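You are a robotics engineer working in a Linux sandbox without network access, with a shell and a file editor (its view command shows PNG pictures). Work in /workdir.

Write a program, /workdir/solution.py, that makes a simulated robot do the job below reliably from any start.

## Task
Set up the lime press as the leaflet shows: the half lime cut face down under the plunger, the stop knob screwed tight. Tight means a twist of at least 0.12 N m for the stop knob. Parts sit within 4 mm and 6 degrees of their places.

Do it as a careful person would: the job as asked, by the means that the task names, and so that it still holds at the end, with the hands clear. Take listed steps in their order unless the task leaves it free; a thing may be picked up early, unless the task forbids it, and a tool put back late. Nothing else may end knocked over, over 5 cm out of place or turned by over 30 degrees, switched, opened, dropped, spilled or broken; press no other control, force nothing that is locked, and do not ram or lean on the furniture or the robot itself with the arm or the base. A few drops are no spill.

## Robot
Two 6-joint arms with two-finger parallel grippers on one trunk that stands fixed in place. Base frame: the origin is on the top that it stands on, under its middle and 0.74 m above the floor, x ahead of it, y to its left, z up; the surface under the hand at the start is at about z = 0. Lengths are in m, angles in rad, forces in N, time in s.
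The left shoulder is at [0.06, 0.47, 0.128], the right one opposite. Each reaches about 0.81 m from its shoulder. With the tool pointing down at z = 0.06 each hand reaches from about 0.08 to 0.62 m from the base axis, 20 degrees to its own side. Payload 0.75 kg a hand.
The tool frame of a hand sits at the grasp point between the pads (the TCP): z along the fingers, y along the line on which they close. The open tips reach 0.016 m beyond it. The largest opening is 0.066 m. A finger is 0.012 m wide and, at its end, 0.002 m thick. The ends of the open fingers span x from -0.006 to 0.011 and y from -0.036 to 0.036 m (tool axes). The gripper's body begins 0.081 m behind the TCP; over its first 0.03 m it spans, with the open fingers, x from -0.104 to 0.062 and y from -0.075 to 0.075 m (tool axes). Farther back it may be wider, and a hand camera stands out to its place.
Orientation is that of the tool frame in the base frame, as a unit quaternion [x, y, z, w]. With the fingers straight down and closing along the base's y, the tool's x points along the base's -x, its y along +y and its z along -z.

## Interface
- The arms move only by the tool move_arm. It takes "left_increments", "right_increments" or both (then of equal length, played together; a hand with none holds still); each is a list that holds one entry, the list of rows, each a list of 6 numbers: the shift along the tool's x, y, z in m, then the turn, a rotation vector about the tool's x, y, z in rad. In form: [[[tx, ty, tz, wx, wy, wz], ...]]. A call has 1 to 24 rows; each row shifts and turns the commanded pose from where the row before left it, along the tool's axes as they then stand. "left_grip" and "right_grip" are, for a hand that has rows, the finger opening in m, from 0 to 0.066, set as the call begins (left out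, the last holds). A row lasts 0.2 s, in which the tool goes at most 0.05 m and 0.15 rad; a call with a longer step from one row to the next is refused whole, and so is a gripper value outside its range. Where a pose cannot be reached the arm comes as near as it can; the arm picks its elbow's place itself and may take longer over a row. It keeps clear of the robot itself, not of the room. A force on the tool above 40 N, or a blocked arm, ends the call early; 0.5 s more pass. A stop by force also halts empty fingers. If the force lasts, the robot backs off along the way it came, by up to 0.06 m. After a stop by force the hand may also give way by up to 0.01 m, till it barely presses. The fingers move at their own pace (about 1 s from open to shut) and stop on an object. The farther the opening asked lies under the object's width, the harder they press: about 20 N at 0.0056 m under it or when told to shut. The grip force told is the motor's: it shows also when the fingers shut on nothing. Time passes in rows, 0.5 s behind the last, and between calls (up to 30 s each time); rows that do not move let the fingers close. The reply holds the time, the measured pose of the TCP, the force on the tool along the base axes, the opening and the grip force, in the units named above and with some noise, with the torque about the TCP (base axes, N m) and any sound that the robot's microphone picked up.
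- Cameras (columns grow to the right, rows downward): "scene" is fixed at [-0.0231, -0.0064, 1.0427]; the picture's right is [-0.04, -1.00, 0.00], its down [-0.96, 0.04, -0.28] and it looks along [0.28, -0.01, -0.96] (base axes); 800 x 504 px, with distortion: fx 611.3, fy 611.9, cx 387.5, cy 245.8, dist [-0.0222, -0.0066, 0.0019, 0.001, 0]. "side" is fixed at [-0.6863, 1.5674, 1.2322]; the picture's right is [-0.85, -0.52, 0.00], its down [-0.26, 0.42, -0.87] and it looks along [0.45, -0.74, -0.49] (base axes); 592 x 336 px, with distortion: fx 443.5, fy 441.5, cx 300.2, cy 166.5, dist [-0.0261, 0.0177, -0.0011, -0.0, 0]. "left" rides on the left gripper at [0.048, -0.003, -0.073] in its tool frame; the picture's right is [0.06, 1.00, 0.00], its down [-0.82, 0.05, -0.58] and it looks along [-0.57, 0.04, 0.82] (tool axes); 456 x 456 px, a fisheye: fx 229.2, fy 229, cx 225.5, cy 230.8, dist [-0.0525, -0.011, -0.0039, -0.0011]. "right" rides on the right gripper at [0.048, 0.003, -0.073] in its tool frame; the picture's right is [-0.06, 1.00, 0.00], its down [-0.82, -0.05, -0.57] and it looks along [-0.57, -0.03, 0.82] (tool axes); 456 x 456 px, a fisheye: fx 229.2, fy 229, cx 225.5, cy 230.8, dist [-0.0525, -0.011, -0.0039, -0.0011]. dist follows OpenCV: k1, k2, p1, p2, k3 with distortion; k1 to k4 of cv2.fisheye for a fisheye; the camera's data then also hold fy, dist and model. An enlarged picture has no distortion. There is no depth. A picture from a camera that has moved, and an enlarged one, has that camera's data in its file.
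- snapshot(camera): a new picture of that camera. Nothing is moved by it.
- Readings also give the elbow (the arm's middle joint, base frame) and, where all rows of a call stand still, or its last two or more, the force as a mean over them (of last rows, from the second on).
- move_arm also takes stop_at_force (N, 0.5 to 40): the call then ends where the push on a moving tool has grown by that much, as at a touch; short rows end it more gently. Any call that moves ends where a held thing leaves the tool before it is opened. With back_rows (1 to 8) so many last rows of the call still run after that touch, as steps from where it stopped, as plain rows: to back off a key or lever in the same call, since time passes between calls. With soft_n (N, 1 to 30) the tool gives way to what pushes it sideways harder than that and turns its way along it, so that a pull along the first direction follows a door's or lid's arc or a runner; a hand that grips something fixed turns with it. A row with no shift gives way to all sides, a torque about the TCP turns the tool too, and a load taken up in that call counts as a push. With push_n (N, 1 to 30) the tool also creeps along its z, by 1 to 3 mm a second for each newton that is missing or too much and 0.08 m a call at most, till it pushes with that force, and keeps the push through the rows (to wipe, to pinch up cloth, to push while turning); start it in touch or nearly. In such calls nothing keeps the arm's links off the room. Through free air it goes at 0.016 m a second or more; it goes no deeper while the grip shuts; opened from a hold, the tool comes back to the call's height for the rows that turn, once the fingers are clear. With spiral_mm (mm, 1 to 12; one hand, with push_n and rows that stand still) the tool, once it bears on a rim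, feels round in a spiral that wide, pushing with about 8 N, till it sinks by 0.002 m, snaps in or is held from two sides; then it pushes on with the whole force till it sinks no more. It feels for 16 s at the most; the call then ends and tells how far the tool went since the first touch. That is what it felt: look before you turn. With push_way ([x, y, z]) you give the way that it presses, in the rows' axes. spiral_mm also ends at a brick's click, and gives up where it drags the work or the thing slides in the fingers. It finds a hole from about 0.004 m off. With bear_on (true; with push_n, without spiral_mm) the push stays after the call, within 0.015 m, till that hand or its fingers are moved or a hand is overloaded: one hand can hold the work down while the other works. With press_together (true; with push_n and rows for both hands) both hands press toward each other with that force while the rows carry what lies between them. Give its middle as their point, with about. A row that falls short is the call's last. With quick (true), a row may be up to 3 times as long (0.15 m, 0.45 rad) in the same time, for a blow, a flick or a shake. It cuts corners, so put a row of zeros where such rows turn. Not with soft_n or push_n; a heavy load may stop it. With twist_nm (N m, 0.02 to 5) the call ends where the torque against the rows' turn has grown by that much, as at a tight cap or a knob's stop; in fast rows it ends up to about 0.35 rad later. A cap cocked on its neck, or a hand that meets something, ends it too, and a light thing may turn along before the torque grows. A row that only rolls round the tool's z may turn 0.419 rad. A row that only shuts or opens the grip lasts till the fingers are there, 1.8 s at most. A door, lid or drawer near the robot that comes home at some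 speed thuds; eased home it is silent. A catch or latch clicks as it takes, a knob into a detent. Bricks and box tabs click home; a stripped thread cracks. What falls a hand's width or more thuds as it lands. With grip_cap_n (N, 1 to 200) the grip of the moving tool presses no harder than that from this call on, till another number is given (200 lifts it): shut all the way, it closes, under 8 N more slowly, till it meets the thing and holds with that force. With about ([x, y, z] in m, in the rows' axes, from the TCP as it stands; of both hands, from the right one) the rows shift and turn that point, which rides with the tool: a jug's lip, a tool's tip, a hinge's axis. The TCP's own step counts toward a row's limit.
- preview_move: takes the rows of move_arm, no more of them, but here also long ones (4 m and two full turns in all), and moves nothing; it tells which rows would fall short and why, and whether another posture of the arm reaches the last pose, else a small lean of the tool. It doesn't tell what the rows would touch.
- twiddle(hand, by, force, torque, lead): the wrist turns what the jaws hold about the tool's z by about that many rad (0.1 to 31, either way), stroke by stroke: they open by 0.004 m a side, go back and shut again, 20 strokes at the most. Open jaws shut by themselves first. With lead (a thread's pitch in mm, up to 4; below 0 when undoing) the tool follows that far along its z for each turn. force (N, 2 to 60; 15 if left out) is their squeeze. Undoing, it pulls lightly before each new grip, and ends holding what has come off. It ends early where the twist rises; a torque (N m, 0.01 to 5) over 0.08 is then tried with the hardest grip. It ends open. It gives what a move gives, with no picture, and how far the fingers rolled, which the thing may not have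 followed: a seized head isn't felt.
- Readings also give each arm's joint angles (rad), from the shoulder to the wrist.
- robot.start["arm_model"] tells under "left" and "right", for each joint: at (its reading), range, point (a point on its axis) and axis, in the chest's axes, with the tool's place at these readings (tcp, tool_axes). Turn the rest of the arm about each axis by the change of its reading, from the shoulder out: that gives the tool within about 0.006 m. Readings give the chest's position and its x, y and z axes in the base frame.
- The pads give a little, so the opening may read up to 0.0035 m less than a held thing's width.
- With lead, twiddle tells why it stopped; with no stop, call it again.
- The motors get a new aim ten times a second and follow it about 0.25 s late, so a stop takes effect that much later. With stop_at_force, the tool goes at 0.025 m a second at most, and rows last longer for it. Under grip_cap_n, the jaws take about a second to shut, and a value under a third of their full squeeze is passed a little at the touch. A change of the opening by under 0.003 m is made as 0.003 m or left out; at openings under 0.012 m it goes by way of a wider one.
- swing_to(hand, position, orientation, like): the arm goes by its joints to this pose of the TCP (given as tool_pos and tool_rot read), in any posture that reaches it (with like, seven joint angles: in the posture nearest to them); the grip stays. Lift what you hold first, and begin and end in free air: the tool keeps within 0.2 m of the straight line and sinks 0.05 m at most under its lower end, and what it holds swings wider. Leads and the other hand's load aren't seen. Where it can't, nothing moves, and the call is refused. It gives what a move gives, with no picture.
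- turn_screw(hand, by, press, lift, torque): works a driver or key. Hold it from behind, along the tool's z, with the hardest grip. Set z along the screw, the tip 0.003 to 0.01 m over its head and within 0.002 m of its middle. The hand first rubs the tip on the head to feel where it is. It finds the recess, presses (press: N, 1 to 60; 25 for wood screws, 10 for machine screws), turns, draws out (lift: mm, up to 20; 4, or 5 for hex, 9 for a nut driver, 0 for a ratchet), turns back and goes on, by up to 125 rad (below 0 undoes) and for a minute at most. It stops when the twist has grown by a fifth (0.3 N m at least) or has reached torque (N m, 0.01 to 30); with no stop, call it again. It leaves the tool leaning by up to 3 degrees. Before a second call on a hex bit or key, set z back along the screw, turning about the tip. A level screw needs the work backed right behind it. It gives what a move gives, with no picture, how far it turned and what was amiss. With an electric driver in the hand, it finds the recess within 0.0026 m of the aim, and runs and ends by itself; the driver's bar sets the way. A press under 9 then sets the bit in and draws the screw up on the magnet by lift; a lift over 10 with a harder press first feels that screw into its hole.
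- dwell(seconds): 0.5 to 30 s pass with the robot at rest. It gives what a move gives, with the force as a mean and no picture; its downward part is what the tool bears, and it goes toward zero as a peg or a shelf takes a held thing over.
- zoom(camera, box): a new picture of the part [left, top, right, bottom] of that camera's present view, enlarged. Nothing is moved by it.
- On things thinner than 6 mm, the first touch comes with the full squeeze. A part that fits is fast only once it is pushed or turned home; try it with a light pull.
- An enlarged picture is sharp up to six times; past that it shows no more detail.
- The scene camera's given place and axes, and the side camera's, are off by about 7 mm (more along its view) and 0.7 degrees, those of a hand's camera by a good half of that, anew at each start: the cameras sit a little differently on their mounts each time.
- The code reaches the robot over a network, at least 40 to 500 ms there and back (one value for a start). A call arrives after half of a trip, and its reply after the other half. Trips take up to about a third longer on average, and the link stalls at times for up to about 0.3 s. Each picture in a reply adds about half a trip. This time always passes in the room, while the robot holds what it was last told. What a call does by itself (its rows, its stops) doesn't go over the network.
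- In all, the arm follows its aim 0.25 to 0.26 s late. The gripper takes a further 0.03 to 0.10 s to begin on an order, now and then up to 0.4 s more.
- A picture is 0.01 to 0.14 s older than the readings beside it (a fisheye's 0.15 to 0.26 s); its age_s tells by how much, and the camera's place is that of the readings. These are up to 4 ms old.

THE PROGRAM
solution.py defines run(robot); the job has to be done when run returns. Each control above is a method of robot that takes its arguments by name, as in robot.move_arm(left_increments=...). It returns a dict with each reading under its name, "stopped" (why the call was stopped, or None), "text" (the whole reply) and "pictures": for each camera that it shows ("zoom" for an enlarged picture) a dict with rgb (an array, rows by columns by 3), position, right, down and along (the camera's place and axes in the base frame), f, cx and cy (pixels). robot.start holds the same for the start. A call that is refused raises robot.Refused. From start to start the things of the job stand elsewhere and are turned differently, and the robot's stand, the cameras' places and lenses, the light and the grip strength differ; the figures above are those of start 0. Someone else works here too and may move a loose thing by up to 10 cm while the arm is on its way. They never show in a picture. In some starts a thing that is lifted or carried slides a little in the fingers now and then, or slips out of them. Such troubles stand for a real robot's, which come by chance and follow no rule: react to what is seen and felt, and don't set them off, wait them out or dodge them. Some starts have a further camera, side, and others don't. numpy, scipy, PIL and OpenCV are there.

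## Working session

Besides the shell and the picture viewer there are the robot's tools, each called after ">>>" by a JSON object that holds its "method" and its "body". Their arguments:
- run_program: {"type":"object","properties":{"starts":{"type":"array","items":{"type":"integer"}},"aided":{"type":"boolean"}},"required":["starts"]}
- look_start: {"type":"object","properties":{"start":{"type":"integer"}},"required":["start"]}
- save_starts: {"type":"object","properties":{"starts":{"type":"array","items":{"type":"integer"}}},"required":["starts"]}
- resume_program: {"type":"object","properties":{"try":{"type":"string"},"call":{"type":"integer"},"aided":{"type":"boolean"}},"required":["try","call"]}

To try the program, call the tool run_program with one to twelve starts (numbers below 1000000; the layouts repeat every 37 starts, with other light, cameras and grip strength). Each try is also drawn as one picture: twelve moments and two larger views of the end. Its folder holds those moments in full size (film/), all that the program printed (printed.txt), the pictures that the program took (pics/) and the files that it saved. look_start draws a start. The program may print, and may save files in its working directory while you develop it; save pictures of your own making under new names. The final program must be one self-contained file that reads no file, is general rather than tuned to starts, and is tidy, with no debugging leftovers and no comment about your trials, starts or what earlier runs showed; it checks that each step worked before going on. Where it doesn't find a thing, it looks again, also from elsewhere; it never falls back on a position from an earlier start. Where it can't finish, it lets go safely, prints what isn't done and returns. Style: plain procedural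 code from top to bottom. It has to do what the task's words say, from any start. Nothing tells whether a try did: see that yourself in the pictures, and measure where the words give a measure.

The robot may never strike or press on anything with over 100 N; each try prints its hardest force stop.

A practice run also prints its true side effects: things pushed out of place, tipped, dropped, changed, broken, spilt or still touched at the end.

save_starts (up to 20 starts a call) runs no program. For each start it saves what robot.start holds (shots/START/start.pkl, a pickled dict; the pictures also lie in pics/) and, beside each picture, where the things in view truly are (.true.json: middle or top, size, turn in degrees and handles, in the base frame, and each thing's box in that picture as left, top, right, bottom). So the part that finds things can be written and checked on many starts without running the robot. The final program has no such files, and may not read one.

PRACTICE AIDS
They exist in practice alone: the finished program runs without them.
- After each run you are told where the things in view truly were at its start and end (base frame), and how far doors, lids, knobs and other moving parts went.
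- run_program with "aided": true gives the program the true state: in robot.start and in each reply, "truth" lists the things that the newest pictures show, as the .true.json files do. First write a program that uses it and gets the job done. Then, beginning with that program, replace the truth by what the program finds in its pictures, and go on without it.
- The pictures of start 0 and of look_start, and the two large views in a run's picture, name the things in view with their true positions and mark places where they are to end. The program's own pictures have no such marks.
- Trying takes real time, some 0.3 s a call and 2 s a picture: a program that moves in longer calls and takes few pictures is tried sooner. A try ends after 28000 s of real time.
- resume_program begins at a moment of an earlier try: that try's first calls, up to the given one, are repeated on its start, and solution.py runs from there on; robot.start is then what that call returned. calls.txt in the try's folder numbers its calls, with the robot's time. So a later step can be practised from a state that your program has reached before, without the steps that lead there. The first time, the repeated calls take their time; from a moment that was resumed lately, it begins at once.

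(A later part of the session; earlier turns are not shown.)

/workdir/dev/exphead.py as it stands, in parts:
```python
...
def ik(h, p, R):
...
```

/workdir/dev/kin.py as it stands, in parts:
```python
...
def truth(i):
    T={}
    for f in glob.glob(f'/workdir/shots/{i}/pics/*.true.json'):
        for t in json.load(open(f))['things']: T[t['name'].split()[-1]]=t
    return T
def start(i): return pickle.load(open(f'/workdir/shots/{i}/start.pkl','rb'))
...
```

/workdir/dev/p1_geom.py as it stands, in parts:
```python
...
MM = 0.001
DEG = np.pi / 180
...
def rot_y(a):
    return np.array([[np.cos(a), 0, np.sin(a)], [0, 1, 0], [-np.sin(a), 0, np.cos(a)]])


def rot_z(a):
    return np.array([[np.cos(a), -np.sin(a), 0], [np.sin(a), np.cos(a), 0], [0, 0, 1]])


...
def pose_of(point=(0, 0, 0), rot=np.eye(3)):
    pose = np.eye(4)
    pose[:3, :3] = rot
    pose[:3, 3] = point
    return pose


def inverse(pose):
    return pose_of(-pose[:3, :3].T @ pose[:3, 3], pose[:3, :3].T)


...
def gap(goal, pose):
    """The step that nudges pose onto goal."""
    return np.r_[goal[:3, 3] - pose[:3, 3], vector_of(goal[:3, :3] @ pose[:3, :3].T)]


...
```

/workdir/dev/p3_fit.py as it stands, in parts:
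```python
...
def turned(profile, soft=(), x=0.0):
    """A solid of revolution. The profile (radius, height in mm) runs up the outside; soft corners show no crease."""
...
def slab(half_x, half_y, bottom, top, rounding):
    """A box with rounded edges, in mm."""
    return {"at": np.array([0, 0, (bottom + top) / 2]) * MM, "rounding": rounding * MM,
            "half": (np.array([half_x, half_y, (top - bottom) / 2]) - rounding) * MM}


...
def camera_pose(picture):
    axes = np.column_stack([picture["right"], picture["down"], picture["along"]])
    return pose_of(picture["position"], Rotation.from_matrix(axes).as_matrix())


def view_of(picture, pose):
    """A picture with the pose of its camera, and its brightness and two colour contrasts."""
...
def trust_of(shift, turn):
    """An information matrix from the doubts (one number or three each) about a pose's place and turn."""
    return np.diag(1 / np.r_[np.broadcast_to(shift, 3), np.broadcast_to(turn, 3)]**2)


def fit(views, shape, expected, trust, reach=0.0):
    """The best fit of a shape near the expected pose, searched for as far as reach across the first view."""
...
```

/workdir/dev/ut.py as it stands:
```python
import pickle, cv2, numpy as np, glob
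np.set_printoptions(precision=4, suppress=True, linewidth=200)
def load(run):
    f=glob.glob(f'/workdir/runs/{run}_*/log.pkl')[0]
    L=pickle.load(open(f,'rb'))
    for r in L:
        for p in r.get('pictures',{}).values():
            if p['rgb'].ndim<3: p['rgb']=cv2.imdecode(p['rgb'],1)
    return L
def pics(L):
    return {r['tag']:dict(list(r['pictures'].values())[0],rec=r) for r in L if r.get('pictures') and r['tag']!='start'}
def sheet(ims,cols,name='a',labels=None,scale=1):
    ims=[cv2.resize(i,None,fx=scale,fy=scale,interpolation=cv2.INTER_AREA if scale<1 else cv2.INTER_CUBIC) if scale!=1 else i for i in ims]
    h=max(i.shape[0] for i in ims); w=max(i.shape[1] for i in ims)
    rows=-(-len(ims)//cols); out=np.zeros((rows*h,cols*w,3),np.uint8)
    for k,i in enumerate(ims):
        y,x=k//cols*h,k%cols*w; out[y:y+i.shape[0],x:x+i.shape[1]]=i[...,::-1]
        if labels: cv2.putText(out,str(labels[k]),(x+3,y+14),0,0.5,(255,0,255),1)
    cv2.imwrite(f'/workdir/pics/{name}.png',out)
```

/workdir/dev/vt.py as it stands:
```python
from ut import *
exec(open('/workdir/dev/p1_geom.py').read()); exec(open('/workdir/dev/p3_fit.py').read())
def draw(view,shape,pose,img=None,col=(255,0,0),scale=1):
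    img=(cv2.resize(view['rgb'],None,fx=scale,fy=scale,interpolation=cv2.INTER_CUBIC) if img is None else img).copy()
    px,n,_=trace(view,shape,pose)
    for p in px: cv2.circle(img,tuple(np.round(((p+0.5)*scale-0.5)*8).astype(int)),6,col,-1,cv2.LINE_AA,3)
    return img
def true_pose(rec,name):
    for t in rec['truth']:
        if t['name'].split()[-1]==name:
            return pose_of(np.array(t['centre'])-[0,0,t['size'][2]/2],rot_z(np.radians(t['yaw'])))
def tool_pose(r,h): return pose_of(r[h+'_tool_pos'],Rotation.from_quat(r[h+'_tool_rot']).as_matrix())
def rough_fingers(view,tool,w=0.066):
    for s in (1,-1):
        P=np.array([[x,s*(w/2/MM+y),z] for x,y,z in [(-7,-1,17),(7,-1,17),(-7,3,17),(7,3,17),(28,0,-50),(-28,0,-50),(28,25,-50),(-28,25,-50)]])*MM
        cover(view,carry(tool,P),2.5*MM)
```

```bash
cd /workdir; ls start0/pics; ls runs; python3 -c "
import pickle
print(pickle.load(open('dev/D.pkl','rb')))"; python3 dev/kin.py | tail -37; cat shots/0/pics/*scene.true.json
```

```text
000_left.json
000_left.png
000_right.json
000_right.png
000_scene.json
000_scene.png
000_side.json
000_side.png
003_start11
004_start11
005_start11
006_start11
007_start11
008_start11
009_start11
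010_start6
{'pb': np.float64(0.47340890188002094), 'pt': np.float64(16.59310709561935), 'pr': np.float64(3.281020252083147), 'ro': np.float64(32.274292285595344), 'rt': np.float64(23.71977682964824), 'rc': np.float64(28.24448402253924), 'ri': np.float64(26.245214801172576), 'rb': np.float64(21.62614645137817), 'cr': np.float64(8.827240590045047), 'ct': np.float64(22.59743581435216), 'p': np.float64(4.979779696960083), 't1': np.float64(176.01200614845374), 't2': np.float64(179.86272850725635), 'tr': np.float64(2.5341860284558333), 'px': np.float64(65.53322175658967), 's1': np.float64(170.01538743283166), 'sr': np.float64(3.806661510513293), 's2': np.float64(171.91383887686223), 'th': np.float64(2.90876887386618), 's3': np.float64(181.36699546994979), 'er': np.float64(2.0171190311976352), 'ch': 12, 'cs0': 17, 'csz': 4, 'cs': 22.5, 'cf': 8, 'c1': 25.5, 'c2': 24.5, 'c2z': 21, 'c3z': 13, 'chz': 2, 'ss0': 20, 'ssz': 3.5, 'ss': 24, 'sf': 8, 'si': 25.5, 'sz': 12, 'g0': 26, 'gi0': 23.5, 'gi': 23.5, 'gz': 6, 'l0': 1, 'lh': 25, 'kb': 9, 'k0': 14, 'kc0': 1.5, 'k1': 25, 'kr2': 11.5, 'k2': 27.3, 'bh': np.float64(5.9472637019493595), 'b0': np.float64(-0.21467423231490226), 'b1': np.float64(29.31460632462894), 'bc': np.float64(5.652628502137291), 'bcz': 1, 'bl': np.float64(56.723795680945834), 'bw': np.float64(10.706988525812038), 'bb': np.float64(16.277983762497318), 'br': 2, 'u1': np.float64(8.142222333526728), 'u2r': np.float64(19.041485764694524), 'u2': np.float64(12.233145960537035), 'u3': 18, 'wn': np.float64(10.050510470464994), 'w0': np.float64(42.546555755226116), 'wr': np.float64(19.77075971290624), 'w2': np.float64(46.0750342520209), 'w3': np.float64(57.01731312395813), 'w4r': np.float64(17.56076744286093), 'w4': np.float64(60.067672684997206)}
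0 R 0.586 +0.563 -0.616 off -24 | L 0.465 +0.437 -0.499 off  29 | left start True | parts from R 0.20 0.31 0.54 0.43 0.51 0.39
1 R 0.580 +0.640 -0.521 off  67 | L 0.477 +0.423 -0.533 off -59 | left start True | parts from R 0.19 0.35 0.25 0.40 0.49 0.34
2 R 0.557 +0.618 -0.498 off -67 | L 0.531 +0.527 -0.543 off  -7 | left start False | parts from R 0.20 0.19 0.45 0.33 0.43 0.28
3 R 0.575 +0.573 -0.585 off   5 | L 0.509 +0.569 -0.451 off  65 | left start False | parts from R 0.39 0.29 0.18 0.25 0.45 0.37
4 R 0.447 +0.491 -0.408 off -40 | L 0.538 +0.536 -0.548 off  -5 | left start False | parts from R 0.43 0.20 0.21 0.29 0.40 0.29
5 R 0.473 +0.523 -0.427 off  48 | L 0.548 +0.484 -0.613 off -86 | left start False | parts from R 0.23 0.33 0.16 0.33 0.43 0.31
6 R 0.564 +0.567 -0.568 off   0 | L 0.451 +0.499 -0.408 off  45 | left start True | parts from R 0.43 0.26 0.28 0.61 0.48 0.36
7 R 0.513 +0.490 -0.542 off -24 | L 0.478 +0.468 -0.497 off  13 | left start False | parts from R 0.20 0.19 0.42 0.32 0.37 0.31
8 R 0.583 +0.551 -0.621 off  33 | L 0.402 +0.463 -0.342 off  68 | left start False | parts from R 0.54 0.21 0.24 0.41 0.48 0.37
9 R 0.561 +0.554 -0.575 off  -9 | L 0.445 +0.414 -0.483 off  32 | left start True | parts from R 0.51 0.27 0.32 0.32 0.38 0.30
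10 R 0.587 +0.540 -0.636 off -48 | L 0.438 +0.443 -0.442 off  -1 | left start True | parts from R 0.29 0.42 0.20 0.53 0.48 0.37
11 R 0.552 +0.487 -0.616 off  83 | L 0.431 +0.490 -0.374 off -63 | left start False | parts from R 0.35 0.19 0.19 0.30 0.44 0.32
12 R 0.535 +0.570 -0.505 off  30 | L 0.449 +0.391 -0.508 off  65 | left start False | parts from R 0.53 0.27 0.16 0.38 0.38 0.33
13 R 0.517 +0.452 -0.581 off -85 | L 0.502 +0.546 -0.463 off -40 | left start False | parts from R 0.31 0.27 0.17 0.27 0.42 0.34
14 R 0.507 +0.457 -0.561 off  53 | L 0.511 +0.575 -0.447 off -81 | left start False | parts from R 0.31 0.44 0.20 0.37 0.35 0.34
15 R 0.546 +0.566 -0.533 off -15 | L 0.470 +0.506 -0.441 off  30 | left start False | parts from R 0.60 0.21 0.37 0.47 0.47 0.35
16 R 0.478 +0.524 -0.436 off  43 | L 0.551 +0.486 -0.616 off -89 | left start False | parts from R 0.44 0.44 0.30 0.30 0.15 0.32
17 R 0.546 +0.481 -0.610 off  84 | L 0.419 +0.481 -0.359 off -70 | left start True | parts from R 0.44 0.38 0.21 0.53 0.30 0.28
18 R 0.568 +0.506 -0.630 off  72 | L 0.437 +0.497 -0.378 off -66 | left start True | parts from R 0.22 0.36 0.46 0.57 0.38 0.29
19 R 0.543 +0.530 -0.562 off -14 | L 0.529 +0.487 -0.575 off  43 | left start True | parts from R 0.47 0.16 0.38 0.45 0.38 0.33
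20 R 0.569 +0.574 -0.570 off  -2 | L 0.388 +0.415 -0.371 off  20 | left start True | parts from R 0.31 0.18 0.48 0.55 0.25 0.33
21 R 0.460 +0.524 -0.395 off -83 | L 0.519 +0.471 -0.571 off -51 | left start False | parts from R 0.19 0.49 0.43 0.19 0.36 0.29
22 R 0.533 +0.556 -0.518 off -17 | L 0.510 +0.549 -0.476 off  34 | left start True | parts from R 0.50 0.29 0.28 0.23 0.43 0.37
23 R 0.601 +0.579 -0.628 off  22 | L 0.442 +0.505 -0.380 off  74 | left start True | parts from R 0.45 0.34 0.36 0.24 0.50 0.40
24 R 0.487 +0.545 -0.431 off -62 | L 0.493 +0.465 -0.527 off -29 | left start False | parts from R 0.41 0.38 0.17 0.22 0.28 0.33
25 R 0.565 +0.500 -0.630 off -90 | L 0.409 +0.466 -0.355 off -59 | left start True | parts from R 0.33 0.54 0.27 0.26 0.49 0.40
26 R 0.428 +0.379 -0.481 off  52 | L 0.563 +0.628 -0.498 off  89 | left start False | parts from R 0.40 0.45 0.15 0.23 0.33 0.28
27 R 0.554 +0.510 -0.601 off  45 | L 0.407 +0.469 -0.347 off  69 | left start True | parts from R 0.30 0.14 0.27 0.53 0.44 0.34
28 R 0.519 +0.581 -0.456 off  74 | L 0.517 +0.464 -0.572 off -56 | left start False | parts from R 0.29 0.24 0.18 0.49 0.39 0.31
29 R 0.591 +0.639 -0.546 off  46 | L 0.415 +0.350 -0.480 off  88 | left start True | parts from R 0.38 0.19 0.58 0.53 0.45 0.39
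30 R 0.591 +0.648 -0.536 off  60 | L 0.401 +0.337 -0.466 off -82 | left start True | parts from R 0.26 0.45 0.30 0.14 0.49 0.35
31 R 0.524 +0.583 -0.467 off -64 | L 0.455 +0.425 -0.492 off -31 | left start False | parts from R 0.24 0.25 0.35 0.18 0.43 0.32
32 R 0.517 +0.570 -0.467 off -52 | L 0.495 +0.489 -0.509 off  -9 | left start True | parts from R 0.38 0.53 0.28 0.34 0.46 0.34
33 R 0.518 +0.463 -0.575 off -60 | L 0.459 +0.493 -0.432 off -28 | left start False | parts from R 0.33 0.23 0.25 0.50 0.42 0.30
34 R 0.609 +0.551 -0.667 off  64 | L 0.442 +0.501 -0.386 off -63 | left start True | parts from R 0.38 0.51 0.22 0.47 0.46 0.38
35 R 0.600 +0.540 -0.661 off  69 | L 0.450 +0.506 -0.397 off -57 | left start True | parts from R 0.33 0.49 0.42 0.23 0.48 0.40
36 R 0.590 +0.647 -0.534 off -60 | L 0.438 +0.429 -0.456 off -12 | left start True | parts from R 0.30 0.33 0.19 0.45 0.51 0.40
{"time_s": 0.0, "things": [{"name": "lime press base", "centre": [0.293, 0.068, 0.092], "size": [0.175, 0.115, 0.183], "yaw": -179.0, "tilt": 0, "foot_top_z": [0.0, 0.183], "box": [303, 173, 373, 298]}, {"name": "juice glass", "centre": [0.244, -0.386, 0.03], "size": [0.052, 0.052, 0.06], "yaw": 170.0, "tilt": 0, "foot_top_z": [0.0, 0.06], "box": [583, 238, 624, 276]}, {"name": "drip collar", "centre": [0.202, -0.191, 0.012], "size": [0.058, 0.058, 0.022], "yaw": 78.0, "tilt": 4, "foot_top_z": [-0.001, 0.026], "box": [473, 272, 508, 307]}, {"name": "pip strainer", "centre": [0.439, -0.089, 0.019], "size": [0.058, 0.058, 0.018], "yaw": 27.0, "tilt": 0, "foot_top_z": [0.01, 0.028], "box": [405, 147, 437, 179]}, {"name": "half lime", "centre": [0.314, -0.122, 0.023], "size": [0.045, 0.045, 0.025], "yaw": 68.0, "tilt": 0, "foot_top_z": [0.01, 0.035], "box": [432, 217, 457, 242]}, {"name": "plunger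 bar", "centre": [0.506, -0.23, 0.037], "size": [0.154, 0.044, 0.064], "yaw": -37.0, "tilt": 5, "foot_top_z": [-0.001, 0.075], "box": [470, 93, 521, 163]}, {"name": "stop knob", "centre": [0.347, -0.209, 0.024], "size": [0.028, 0.028, 0.028], "yaw": 38.0, "tilt": 0, "foot_top_z": [0.01, 0.038], "box": [485, 199, 502, 216]}, {"name": "press board", "centre": [0.334, -0.208, 0.005], "size": [0.26, 0.22, 0.01], "yaw": -91.0, "tilt": 0, "foot_top_z": [0.0, 0.01], "box": [417, 159, 572, 280]}, {"name": "lime press leaflet", "centre": [0.607, 0.156, 0.133], "size": [0.42, 0.193, 0.265], "yaw": -90.0, "tilt": 0, "foot_top_z": [0.0, 0.265], "box": [124, -19, 399, 143]}]}
```

View /workdir/start0/pics/000_scene.png

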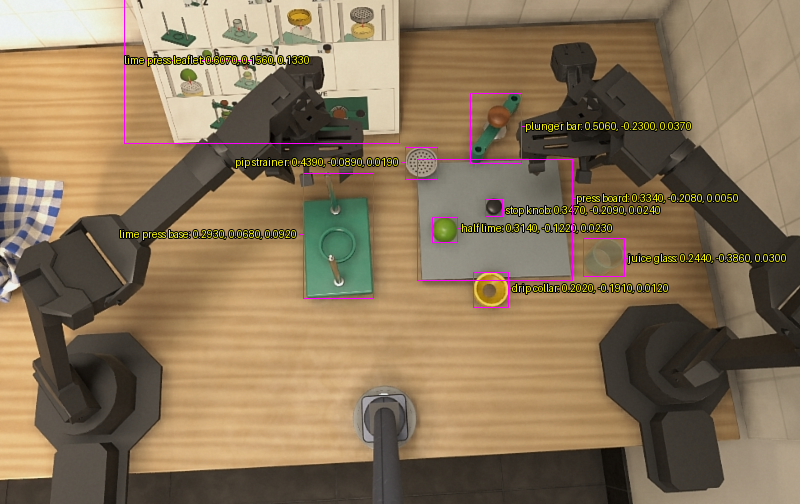

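View /workdir/start0/pics/000_right.png

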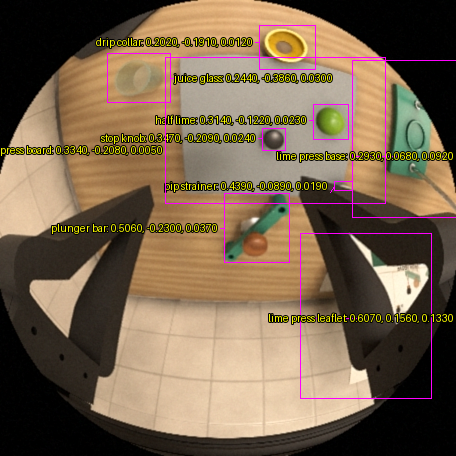

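```bash
cd /workdir/dev; cat ba.py; python3 -c "
from ut import *
for run in ('004','005','006','007','008','009','010'):
    try: L=load(run)
    except Exception as e: print(run,e); continue
    print(run,[r['tag']+':'+','.join(r['pictures']) for r in L if r.get('pictures')])
"
```

```text
from vt import *
from scipy.spatial import cKDTree
import json
def zoomfile(run,n):
    f=glob.glob(f'/workdir/runs/{run}_*/pics/{n}_zoom.png')[0]
    j=json.load(open(f[:-3]+'json')); j={k:np.array(v) if isinstance(v,list) else v for k,v in j.items()}
    j['rgb']=cv2.imread(f)[...,::-1].copy(); return j
def bundle(build,D,name,keys,groups,widths=(6,4,3,3,2,2,1.5,1.2,1,1),sig=3.0,trust=None):
    # groups: list of [views, pose, expected]
    D=dict(D); D0=dict(D); K=len(keys)
    for w in widths:
        sh=build(D)[name]; shp=[build({**D,k:D[k]+0.02})[name] for k in keys]
        bands=[]
        for gi,(views,T,T0) in enumerate(groups):
            for v in views:
                px,n,J=trace(v,sh,T)
                if len(px)<3: continue
                JD=np.zeros((len(px),K))
                for ki,s2 in enumerate(shp):
                    p2,n2,_=trace(v,s2,T); d,i=cKDTree(np.c_[p2,n2*10]).query(np.c_[px,n*10])
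                    JD[:,ki]=np.where(d<0.6,((p2[i]-px)*n).sum(1)/0.02,0)
                JJ=np.zeros((len(px),K+6*len(groups))); JJ[:,:K]=JD; JJ[:,K+6*gi:K+6*gi+6]=J
                bands.append((JJ,*crossings(v,px,n,int(3*w+2),sh.get('faint',0.015))))
        J,pl,st=(np.concatenate(c) for c in zip(*bands))
        tr=np.r_[np.full(K,1/sig**2),np.tile(np.diag(trust_of(0.02,4*DEG) if trust is None else trust),len(groups))]
        pull=np.r_[[D0[k]-D[k] for k in keys],np.concatenate([gap(g[2],g[1]) for g in groups])]
        step=np.zeros(len(tr))
        for _ in range(8):
            wt=st*np.exp(-.5*((pl-(J@step)[:,None])/w)**2); tot=wt.sum(1); aim=(wt*pl).sum(1)/(tot+1e-9); b=tot/(tot+.15)/(10*w*w)
            I=np.diag(tr)+J.T@(J*b[:,None]); step=np.linalg.solve(I,J.T@(b*aim)+tr*pull)
        for ki,k in enumerate(keys): D[k]+=step[ki]
        for gi,g in enumerate(groups): g[1]=nudged(g[1],step[K+6*gi:K+6*gi+6])
    sd=np.sqrt(np.diag(np.linalg.inv(I)))
    print(name,'share %.2f'%wt.max(1).mean(),', '.join(f'{k}={D[k]:.2f}±{sd[i]:.2f}' for i,k in enumerate(keys)))
    return D
004 list index out of range
005 list index out of range
006 ['start:scene,right,left,side', 'hand:right', 'handzoom:zoom']
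007 list index out of range
008 ['start:scene,right,left,side', 'grip0:zoom', 'grip-90:zoom', 'grip90:zoom', 'base1:left', 'base1z:zoom', 'base2:left', 'base2z:zoom', 'base3:left', 'base3z:zoom', 'base4:left', 'base4z:zoom', 'base5:left', 'base5z:zoom', 'bar1:right', 'bar1z:zoom', 'bar2:right', 'bar2z:zoom', 'knob1:right', 'knob1z:zoom', 'knob2:right', 'knob2z:zoom', 'glass1:right', 'glass1z:zoom', 'glass2:right', 'glass2z:zoom', 'collar1:right', 'collar1z:zoom', 'strainer1:right', 'strainer1z:zoom']
009 ['start:scene,right,left,side', 'b1:left', 'b1z0:zoom', 'b1z1:zoom', 'b1z2:zoom', 'b1z3:zoom', 'b1z4:zoom', 'b2:left', 'b2z0:zoom', 'b2z1:zoom', 'b2z2:zoom', 'b2z3:zoom', 'b2z4:zoom', 'b3:left', 'b3z0:zoom', 'b3z1:zoom', 'b3z2:zoom', 'b3z3:zoom', 'b3z4:zoom', 'b4:left', 'b4z0:zoom', 'b4z1:zoom', 'b4z2:zoom', 'b4z3:zoom', 'b5:left', 'b5z0:zoom', 'b5z1:zoom', 'b5z2:zoom', 'b5z3:zoom', 'fl0:left', 'flz0:zoom', 'fl1:left', 'flz1:zoom', 'fl2:left', 'flz2:zoom', 'fl3:left', 'flz3:zoom', 'r1:right', 'r1z0:zoom', 'r1z1:zoom', 'r1z2:zoom', 'r1z3:zoom', 'r2:right', 'r2z0:zoom', 'r2z1:zoom', 'r2z2:zoom', 'r2z3:zoom', 'r3:right', 'r3z0:zoom', 'r3z1:zoom', 'r3z2:zoom', 'r3z3:zoom', 'r4:right', 'r4z0:zoom', 'r4z1:zoom', 'r4z2:zoom', 'r5:right', 'r5z0:zoom', 'r5z1:zoom', 'r5z2:zoom', 'r6:right', 'r6z0:zoom', 'r6z1:zoom', 'r7:right', 'r7z0:zoom', 'r7z1:zoom']
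010 ['start:scene,right,left,side', 'b1:left', 'b1z0:zoom', 'b1z1:zoom', 'b1z2:zoom', 'b1z3:zoom', 'b1z4:zoom', 'b1z5:zoom', 'b2:left', 'b2z0:zoom', 'b3:left', 'b3z0:zoom', 'lime:left', 'limez0:zoom', 'r1:right', 'r1z0:zoom', 'r1z1:zoom', 'r1z2:zoom', 'r1z3:zoom', 'collar:right', 'collarz0:zoom', 'knob:right', 'knobz0:zoom', 'strainer:right', 'strainerz0:zoom']
```

```bash
cd /workdir/dev; cat ../solution.py | tail -50; cat t3.py; python3 -c "
from kin import *
s=start(0)
print(s.keys()); p=s['pictures']['right']; print({k:v for k,v in p.items() if k!='rgb'})
print(s['text'])"
```

```text
    return zoom("scene", [max(0, u - half * 1.58), max(0, v - half), min(800, u + half * 1.58), min(504, v + half)], tag)
def handzoom(h, P, half, tag):
    cam = snap(h, tag)["pictures"][h]
    u, v = np.clip(proj(cam, P), half, 456 - half)
    zoom(h, [u - half, v - half, u + half, v + half], tag + "z")
def run(robot):
    begin(robot)
    try:
        main(robot)
    finally:
        dump()
def snap(c, tag=""):
    r = S["robot"].snapshot(camera=c); r["at"] = {k: v for k, v in S["r"].items() if k not in ("pictures", "at")}; keep(tag, r); return r
def zoom(c, box, tag=""):
    r = S["robot"].zoom(camera=c, box=[int(b) for b in box]); r["at"] = {k: v for k, v in S["r"].items() if k not in ("pictures", "at")}; keep(tag, r); return r
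def proj(cam, P):
    d = np.asarray(P, float) - cam["position"]
    x, y, z = d @ cam["right"], d @ cam["down"], d @ cam["along"]
    if cam.get("model") == "fisheye":
        r = np.hypot(x, y); t = np.arctan2(r, z); k = cam["dist"]
        s = t * (1 + k[0] * t**2 + k[1] * t**4 + k[2] * t**6 + k[3] * t**8) / np.maximum(r, 1e-9)
        return np.stack([cam["cx"] + cam["f"] * x * s, cam["cy"] + cam["fy"] * y * s], -1)
    return np.stack([cam["cx"] + cam["f"] * x / z, cam["cy"] + cam["f"] * y / z], -1)
B = np.array([0.25, 0.06, 0.0]); u = np.array([np.cos(np.radians(-20)), np.sin(np.radians(-20)), 0])
bar = np.array([0.47, -0.21, 0.038]); v = np.array([np.cos(np.radians(-19)), np.sin(np.radians(-19)), 0])
PLAN = [
 ("left", [0.33, 0.25, 0.26], -100, 30, "", []),
 ("left", [0.315, 0.24, 0.09], -110, 55, "b1", [(B + [0, 0, 0.09], 90), (B + [0, 0, 0.012], 36), (B + 0.065 * u + [0, 0, 0.16], 25), (B - 0.065 * u + [0, 0, 0.17], 25), (B + 0.065 * u + [0, 0, 0.016], 25), (B - 0.065 * u + [0, 0, 0.016], 25)]),
 ("left", [0.28, 0.15, 0.03], -110, 50, "b2", [(B + [0, 0, 0.012], 60)]),
 ("left", [0.28, 0.15, 0.165], -110, 50, "b3", [(B + [0, 0, 0.165], 95)]),
 ("left", [0.38, 0.14, 0.16], -85, 50, "", []),
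 ("left", [0.39, 0.10, 0.03], -85, 50, "lime", [([0.40, 0.03, 0.013], 45)]),
 ("left", [0.33, 0.30, 0.26], -60, 10, "", []),
 ("right", [0.44, -0.33, 0.2], 60, 30, "", []),
 ("right", [0.43, -0.33, 0.04], 71, 55, "r1", [(bar, 90), (bar, 40), (bar + 0.065 * v, 30), (bar - 0.065 * v, 30)]),
 ("right", [0.42, -0.36, 0.12], 120, 45, "", []),
 ("right", [0.37, -0.385, 0.022], 175, 50, "collar", [([0.30, -0.38, 0.011], 55)]),
 ("right", [0.37, -0.33, 0.10], 140, 45, "", []),
 ("right", [0.36, -0.26, 0.033], 135, 52, "knob", [([0.32, -0.22, 0.024], 35)]),
 ("right", [0.33, -0.30, 0.10], 140, 45, "", []),
 ("right", [0.285, -0.285, 0.030], 145, 50, "strainer", [([0.22, -0.24, 0.019], 55)]),
 ("right", [0.30, -0.30, 0.2], 60, 10, "", [])]
def main(robot):
    for h, p, az, tilt, tag, zs in PLAN:
        go(h, p, grip_rot(az, tilt), joint=True, rest=3, tag=tag)
        if zs:
            cam = snap(h, tag)["pictures"][h]
        for k, (P, half) in enumerate(zs):
            u_, v_ = np.clip(proj(cam, P), half, 456 - half)
            zoom(h, [u_ - half, v_ - half, u_ + half, v_ + half], tag + "z%d" % k)
import t2
from t2 import *
def go(name,groups,keys,idx):
    global D
    G=[group(name,ks,D,h,*k) for ks,h,*k in groups]
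    D=bundle(build,D,name,keys.split(),G,W,1.5); t2.D=D
    show(G,name,idx)
R='right'
go('base',[(ks,'left') for ks in (['sb1z0','sb1z1','sb1z2','sb1z3','sb1z4','sb1z5'],['8base1z'],['8base2z'],['8base4z'],['b3','b3z1'],['b4','b4z2','b4z1'],['b5','b5z3','b5z1'],[zoomfile('004','006')],['sb2','sb2z0'])],'pb pr pt ro rt rc ri rb cr ct t1 t2 tr px s1 sr s2 s3 er p th',((8,1),))
go('bar',[(['r1z0','r1z2','r1z3','r1z1'],R),(['r2z0','r2z1','r2z2','r2z3'],R),(['r3z0','r3z1','r3z2','r3z3'],R),(['8bar2z'],R),([zoomfile('004','007')],''),(['sr1z0','sr1z1','sr1z3'],R,np.r_[0,0,0,4*DEG*np.array([np.sin(.33),np.cos(.33),0])])],'bh b0 b1 bc bl bw bb u1 u2r u2 wn w0 wr w2 w3 w4r w4',((5,1),))
bd=zoomfile('004','008')
go('collar',[(['8collar1z'],R),(['r6z0'],R),(['scollarz0'],R)],'ch cs0 csz cs cf c1 c2 c2z c3z chz',((1,0),(2,0)))
go('strainer',[(['8strainer1z'],R),(['r7z0'],R),(['sstrainerz0'],R)],'ss0 ssz ss sf si sz',((0,0),(1,0),(2,0)))
go('glass',[(['8glass1z'],R),(['8glass2z'],R),([bd],'')],'g0 gi0 gi gz',((0,0),(1,0)))
go('knob',[(['8knob1z'],R),(['8knob2z'],R),(['sknobz0'],R)],'kb k0 kc0 k1 kr2 k2',((2,0),))
go('lime',[(['slimez0'],'left'),(['r7z1'],R),(['8knob2'],R)],'l0 lh',((0,0),(1,0)))
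sheet(ims,4,'b')
dict_keys(['stopped', 'text', 'time', 'left_tool_pos', 'left_tool_rot', 'left_force', 'left_ft_torque', 'left_gripper_width', 'left_gripper_force', 'left_joint angles', 'left_elbow', 'right_tool_pos', 'right_tool_rot', 'right_force', 'right_ft_torque', 'right_gripper_width', 'right_gripper_force', 'right_joint angles', 'right_elbow', 'chest position', 'chest axes', 'pictures', 'arm_model'])
{'position': array([ 0.2755, -0.2623,  0.3348]), 'right': array([ 0.0571,  0.9984, -0.0072]), 'down': array([ 0.8239, -0.043 ,  0.5651]), 'along': array([ 0.5639, -0.0383, -0.825 ]), 'f': 229.2, 'cx': 225.5, 'cy': 230.8, 'fy': 229.0, 'dist': array([-0.0525, -0.011 , -0.0039, -0.0011]), 'model': 'fisheye', 'age_s': 0.219}
time: 0.0
left_tool_pos: [0.3434, 0.0784, 0.2212]
left_tool_rot: [0.003, 1.0, 0.006, -0.005]
left_force: [-0.3, -0.2, -0.6]
left_ft_torque: [-0.01, -0.01, -0.02]
left_gripper_width: 0.066
left_gripper_force: 0.0
left_joint angles: [0.944, 0.482, 0.0, 0.906, 0.002, 1.772, 0.939]
left_elbow: [0.1723, 0.3151, 0.3658]
right_tool_pos: [0.3216, -0.2661, 0.2615]
right_tool_rot: [-0.002, 1.0, -0.003, -0.006]
right_force: [0.7, 0.2, 0.3]
right_ft_torque: [0.02, -0.06, 0.03]
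right_gripper_width: 0.066
right_gripper_force: 0.1
right_joint angles: [0.661, -0.079, 0.0, 1.552, 0.003, 1.682, 0.658]
right_elbow: [0.088, -0.448, 0.4319]
chest position: [0.0001, 0.0001, 0.128]
chest axes: [[1.0, 0.0004, 0.0], [-0.0004, 1.0, 0.0], [0.0, 0.0, 1.0]]
```

```bash
cd /workdir/dev; cat > p4_shapes.py <<'EOF'


# ---------------------------------------------------------------- the parts (mm, from the middle of the underside)

POST = [(0, 16.5), (8.8, 16.5), (8.8, 22.6), (5, 22.6)]
SLEEVE = [(5.9, 0), (12, 0), (12, 29.4), (5.9, 29.4), (5.9, 0)]
DOME = [(22.5 * np.cos(a), 2.5 + 23 * np.sin(a)) for a in np.arange(0, 90, 10) * DEG]
SHAPES = {
    "base": {"pieces": [
        slab(87.5, 57.5, 0.4, 16.5, 3.2),
        turned([(0, 15.5), (32.2, 15.5), (32.2, 16.5), (32.2, 23.7), (28.2, 23.7), (26.2, 21.6), (26.2, 16.5),
                (0, 16.5)], soft=(1,)),
        turned(POST + [(5, 176), (2.5, 180), (0, 180)], soft=(3, 4), x=-65.2),
        turned(POST + [(5, 170), (3.8, 172), (2.95, 172), (2.95, 181.4), (2, 183), (0, 183)], soft=(3, 4, 6, 7),
               x=65.2)]},
    "glass": {"clear": True, "faint": 0.006,
              "pieces": [turned([(0, 0), (25.3, 0), (26, 60), (23, 60), (22.1, 6.3), (0, 6.3)])]},
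    "collar": {"pieces": [turned([(12, 0), (19.6, 0), (22.7, 3.8), (22.7, 7), (29, 7), (29, 22), (25.4, 22),
                                  (24.5, 21), (24.5, 12), (12, 3), (12, 0)], soft=(2, 3))]},
    "strainer": {"pieces": [turned([(0, 0), (20.5, 0), (24.3, 3.8), (24.3, 7.2), (29, 7.2), (29, 18), (25.9, 18),
                                    (25.9, 13.2), (0, 13.2)], soft=(2, 3))]},
    "lime": {"pieces": [turned([(0, 0), (22.5, 0)] + DOME + [(0, 25.5)], soft=range(2, 13))]},
    "bar": {"pieces": [
        slab(56.7, 10.7, 16.2, 29.3, 2), turned(SLEEVE, x=65), turned(SLEEVE, x=-65),
        turned([(0, 0), (22, 0), (22, 8.1), (19.1, 12.2), (10, 18), (10, 41), (19.8, 46), (19.8, 57), (17.5, 60),
                (0, 64)], soft=range(2, 10))]},
    "knob": {"pieces": [turned([(0, 0), (9, 0), (9, 14), (13, 14), (14, 15), (14, 25), (11.3, 27.6), (0, 28)],
                               soft=range(3, 8))]},
    "board": {"pieces": [slab(130, 110, 0, 10, 1)]},
}
EOF
cat >> vt.py <<'EOF'
exec(open('/workdir/dev/p4_shapes.py').read())
EOF
cat > /tmp/e1.py <<'EOF'
import sys; sys.path.insert(0,'/workdir/dev')
from vt import *
from kin import truth
ims=[]
for run,st,tags in (('008',11,['base1','base2','base3','base4','base5']),('009',11,['b1','b2','b3','b4','b5']),('010',6,['b1','b2','b3','lime'])):
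    L=load(run); P=pics(L); T=truth(st)['base']
    B=pose_of(np.array(T['centre'])*[1,1,0],rot_z(np.radians(T['yaw'])))
    for t in tags:
        p=P[t]; C=camera_pose(p); v=view_of(p,C); tool=tool_pose(p['rec']['at'],'left'); rough_fingers(v,tool)
        pose,share,info=fit([v],SHAPES['base'],B,trust_of(0.02,5*DEG),0.04)
        E=B@inverse(pose); tt=E@tool
        g=gap(tt,tool)
        print(run,t,'share %.2f'%share,'tool',tool[:3,3],'dp',(g[:3]/MM).round(1),'dR',(g[3:]/DEG).round(1),'| in tool',(tool[:3,:3].T@g[:3]/MM).round(1),(tool[:3,:3].T@g[3:]/DEG).round(1),np.array(p['rec']['at']['left_joint angles']).round(2))
        ims.append(draw(v,SHAPES['base'],pose))
sheet(ims,5,'a',scale=0.7)
EOF
python3 /tmp/e1.py
```

```text
008 base1 share 0.70 tool [0.2198 0.1009 0.2565] dp [10.2  5.9  3.6] dR [-0.5 -3.4  1.6] | in tool [ 5.9 10.3 -3.5] [-3.4 -0.5 -1.6] [ 1.17  0.16  0.    1.27 -0.01  1.72 -0.4 ]
008 base2 share 0.78 tool [0.2219 0.0977 0.2507] dp [ 6.4 -5.1  2.6] dR [ 1.5 -3.5  1.4] | in tool [ 1.2  8.  -3. ] [-1.3  3.6 -1.3] [ 1.09  0.15  0.    1.31  0.15  1.67 -1.34]
008 base3 share 0.68 tool [0.2903 0.0599 0.2565] dp [ 3.2 -6.1  3.9] dR [ 1.4 -3.4  2.3] | in tool [ 1.4  6.5 -4.3] [ 0.4  3.5 -2.4] [ 1.    0.51  0.    0.74  0.16  1.96 -1.91]
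008 base4 share 0.64 tool [0.2925 0.0593 0.1641] dp [-4.1 -9.5  2.4] dR [ 3.6 -4.9  0.9] | in tool [-6.2  8.6 -0.5] [ 2.2  5.4 -1.9] [ 0.93  0.52  0.    1.07  0.3   1.71 -2.02]
008 base5 share 0.73 tool [0.2922 0.0606 0.0996] dp [ 5.4 -4.8 -1. ] dR [ 2.6 -2.7  0.1] | in tool [ 4.5  5.7 -1. ] [ 1.9  3.1 -0.9] [ 0.9   0.57  0.    1.22  0.36  1.56 -2.11]
009 b1 share 0.77 tool [0.2235 0.0608 0.2153] dp [ 3.3 -6.2  1.1] dR [ 1.6 -3.5  1.5] | in tool [ 3.4  5.9 -2.1] [ 1.4  3.3 -2. ] [ 1.1   0.39  0.    1.09  0.21  1.8  -2.09]
009 b2 share 0.64 tool [0.2422 0.0592 0.1489] dp [ 5.6 -6.1 -1.4] dR [ 2.6 -2.7  0.7] | in tool [ 6.1  5.6 -1.3] [ 2.3  2.4 -1.8] [ 1.01  0.51  0.    1.17  0.33  1.74 -2.21]
009 b3 share 0.78 tool [0.2425 0.0601 0.0726] dp [ 4.6 -3.3 -1.9] dR [ 2.2 -2.9  0.3] | in tool [ 5.1  2.9 -0.7] [ 2.   2.7 -1.5] [ 0.98  0.61  0.    1.28  0.38  1.6  -2.3 ]
009 b4 share 0.62 tool [0.1945 0.0035 0.2048] dp [21.  -0.4 -1.1] dR [-0.1  1.2  2.1] | in tool [19.2  7.5 -3.7] [-0.2 -1.2 -2.1] [ 1.19  0.47  0.    1.    0.24  1.69 -1.57]
009 b5 share 0.66 tool [0.2106 0.1236 0.2154] dp [18.5  3.4 -6. ] dR [-0.3  0.2  1.1] | in tool [17.3  9.3  1.7] [-0.3 -0.4 -1. ] [ 1.03  0.04  0.    1.58  0.24  1.5  -1.43]
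010 b1 share 0.75 tool [0.3136 0.238  0.0951] dp [ 8.1 -0.5  9.2] dR [-0.4  3.   4.2] | in tool [-6.2  7.8 -7. ] [-2.  -1.4 -4.5] [ 0.24  0.15  0.    2.19  1.05  1.23 -2.29]
010 b2 share 0.76 tool [0.2802 0.1499 0.036 ] dp [ 7.3 -0.7  4.4] dR [-0.9  3.7  4.3] | in tool [-2.1  7.2 -4.2] [-1.3 -2.1 -5.1] [ 0.57  0.28  0.    2.2   1.25  0.92 -2.31]
010 b3 share 0.81 tool [0.2777 0.1518 0.1599] dp [ 1.8 -0.8  7.8] dR [-1.4  3.4  4.7] | in tool [-6.1  1.9 -4.9] [-1.9 -2.6 -5.1] [ 0.57 -0.01  0.    2.06  0.99  1.11 -1.83]
010 lime share 0.77 tool [0.3912 0.0996 0.0378] dp [10.9  1.7  5.3] dR [-1.9  3.6  3.5] | in tool [-3.5 11.  -3.9] [-0.4 -1.6 -5.1] [ 0.6   0.41  0.    1.96  1.43  0.65 -2.05]
```

```bash
cd /workdir/dev; cat > p2_arm.py <<'EOF'


# ---------------------------------------------------------------- the arms

SHOULDER = {"left": np.array([0.06, 0.47, 0.128]), "right": np.array([0.06, -0.47, 0.128])}
UPPER_ARM = np.array([0.0595, 0, 0.3])
FOREARM = 0.3
HAND_LENGTH = 0.1998
JOINT_LOW = np.array([-3.054, -1.815, 0.035, -3.054, -1.83, -3.054])
JOINT_HIGH = np.array([3.054, 1.222, 3.107, 3.054, 2.199, 3.054])


def tool_at(hand, q):
    upper = rot_z(q[0]) @ rot_y(q[1])
    fore = upper @ rot_y(q[2])
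    rot = fore @ rot_z(q[3]) @ rot_y(q[4]) @ rot_z(q[5])
    return pose_of(SHOULDER[hand] + upper @ UPPER_ARM + FOREARM * fore[:, 2] + HAND_LENGTH * rot[:, 2], rot)
EOF
cat > /tmp/e1.py <<'EOF'
import sys; sys.path.insert(0,'/workdir/dev')
from vt import *
exec(open('/workdir/dev/p2_arm.py').read())
src=open('/workdir/dev/exphead.py').read(); ns={}; exec(src,ns); ik=ns['ik']
from kin import truth
for run,st,tags in (('008',11,['base1','base2','base3','base4','base5']),('009',11,['b1','b2','b3','b4','b5']),('010',6,['b1','b2','b3','lime'])):
    L=load(run); P=pics(L); T=truth(st)['base']
    B=pose_of(np.array(T['centre'])*[1,1,0],rot_z(np.radians(T['yaw'])))
    for t in tags:
        p=P[t]; C=camera_pose(p); v=view_of(p,C); tool=tool_pose(p['rec']['at'],'left'); rough_fingers(v,tool)
        pose,share,info=fit([v],SHAPES['base'],B,trust_of(0.02,5*DEG),0.04)
        E=B@inverse(pose); tt=E@tool
        q=ik('left',tool[:3,3],tool[:3,:3]); q2=ik('left',tt[:3,3],tt[:3,:3])
        print(run,t,'q',(q/DEG).round(0),'dq',((q2-q)/DEG).round(1))
EOF
python3 /tmp/e1.py
```

```text
008 base1 q [-67.   9.  73.   1.  98.  23.] dq [ 0.2 -1.5  1.4  3.  -1.6 -1. ]
008 base2 q [-62.   9.  75.  -9.  96.  77.] dq [-1.4  1.4 -2.7  3.9  0.8 -2.5]
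008 base3 q [-57.  29.  42.  -9. 112. 109.] dq [-1.5  2.1 -4.8  3.6  1.7 -2.8]
008 base4 q [-54.  30.  61. -17.  98. 115.] dq [-3.2  1.3 -3.5  5.3  1.3 -4.7]
008 base5 q [-52.  33.  70. -21.  90. 121.] dq [-1.2  1.7 -3.5  3.4  1.5 -2.6]
009 b1 q [-63.  22.  63. -12. 103. 120.] dq [-1.5  1.5 -3.   3.4  0.9 -2.9]
009 b2 q [-58.  29.  67. -19. 100. 126.] dq [-1.1  2.3 -4.2  2.9  1.9 -2.8]
009 b3 q [-56.  35.  73. -22.  92. 132.] dq [-1.   1.  -2.3  3.   0.6 -2.7]
009 b4 q [-68.  27.  57. -14.  97.  90.] dq [ 2.7  2.1 -3.  -1.2  1.4  0.1]
009 b5 q [-59.   2.  91. -14.  86.  82.] dq [ 2.8  1.1 -0.2 -0.4 -0.6  2. ]
010 b1 q [-14.   8. 126. -60.  71. 131.] dq [ 0.8 -0.6 -0.6 -1.6  0.4 -4.5]
010 b2 q [-33.  16. 126. -72.  53. 132.] dq [ 1.2  0.3 -0.2 -2.4  1.  -2.8]
010 b3 q [-33.  -0. 118. -57.  64. 105.] dq [ 0.7 -1.1  1.2 -3.1 -0.7 -3.3]
010 lime q [-34.  24. 112. -82.  37. 118.] dq [ 1.4  0.5 -1.2 -0.9  1.4 -3.9]
```

```bash
cd /workdir/dev; cat > /tmp/e1.py <<'EOF'
import sys; sys.path.insert(0,'/workdir/dev')
from vt import *
from kin import truth
ims=[]
for run,st,tags in (('008',11,['base1','base2','base4']),('009',11,['b3','b4','b5'])):
    L=load(run); P=pics(L); T=truth(st)['base']
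    B=pose_of(np.array(T['centre'])*[1,1,0],rot_z(np.radians(T['yaw'])))
    for t in tags:
        p=P[t]; C=camera_pose(p); v=view_of(p,C); tool=tool_pose(p['rec']['at'],'left'); rough_fingers(v,tool)
        pose,share,info=fit([v],SHAPES['base'],B,trust_of(0.02,5*DEG),0.04)
        ims.append(draw(v,SHAPES['base'],pose))
sheet(ims,3,'a')
EOF
python3 /tmp/e1.py
```

```text
(no output)
```

View /workdir/pics/a.png

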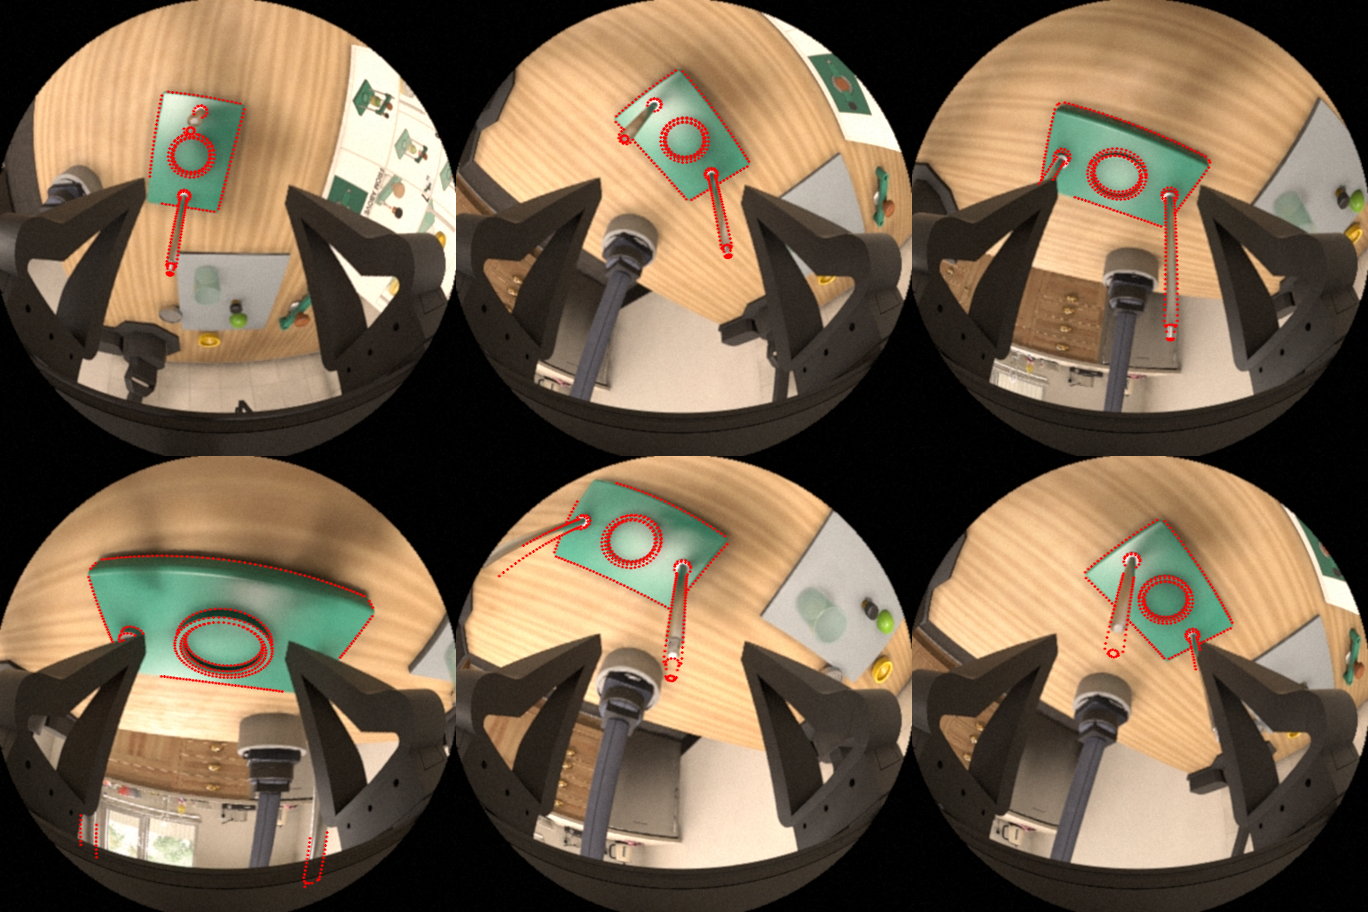

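```bash
cd /workdir/dev; cat > /tmp/e2.py <<'EOF'
import sys; sys.path.insert(0,'/workdir/dev')
from vt import *
L=load('009'); P=pics(L)
ims=[]
for k in range(4):
    print(P['fl%d'%k]['rec']['at']['left_gripper_width'])
    ims.append(np.clip((P['fl%d'%k]['rgb']/255.)**0.6*255,0,255).astype(np.uint8))
for k in range(4):
    ims.append(np.clip((P['flz%d'%k]['rgb']/255.)**0.6*255,0,255).astype(np.uint8))
sheet(ims,4,'a')
EOF
python3 /tmp/e2.py
```

```text
0.0501
0.03
0.0
0.0661
```

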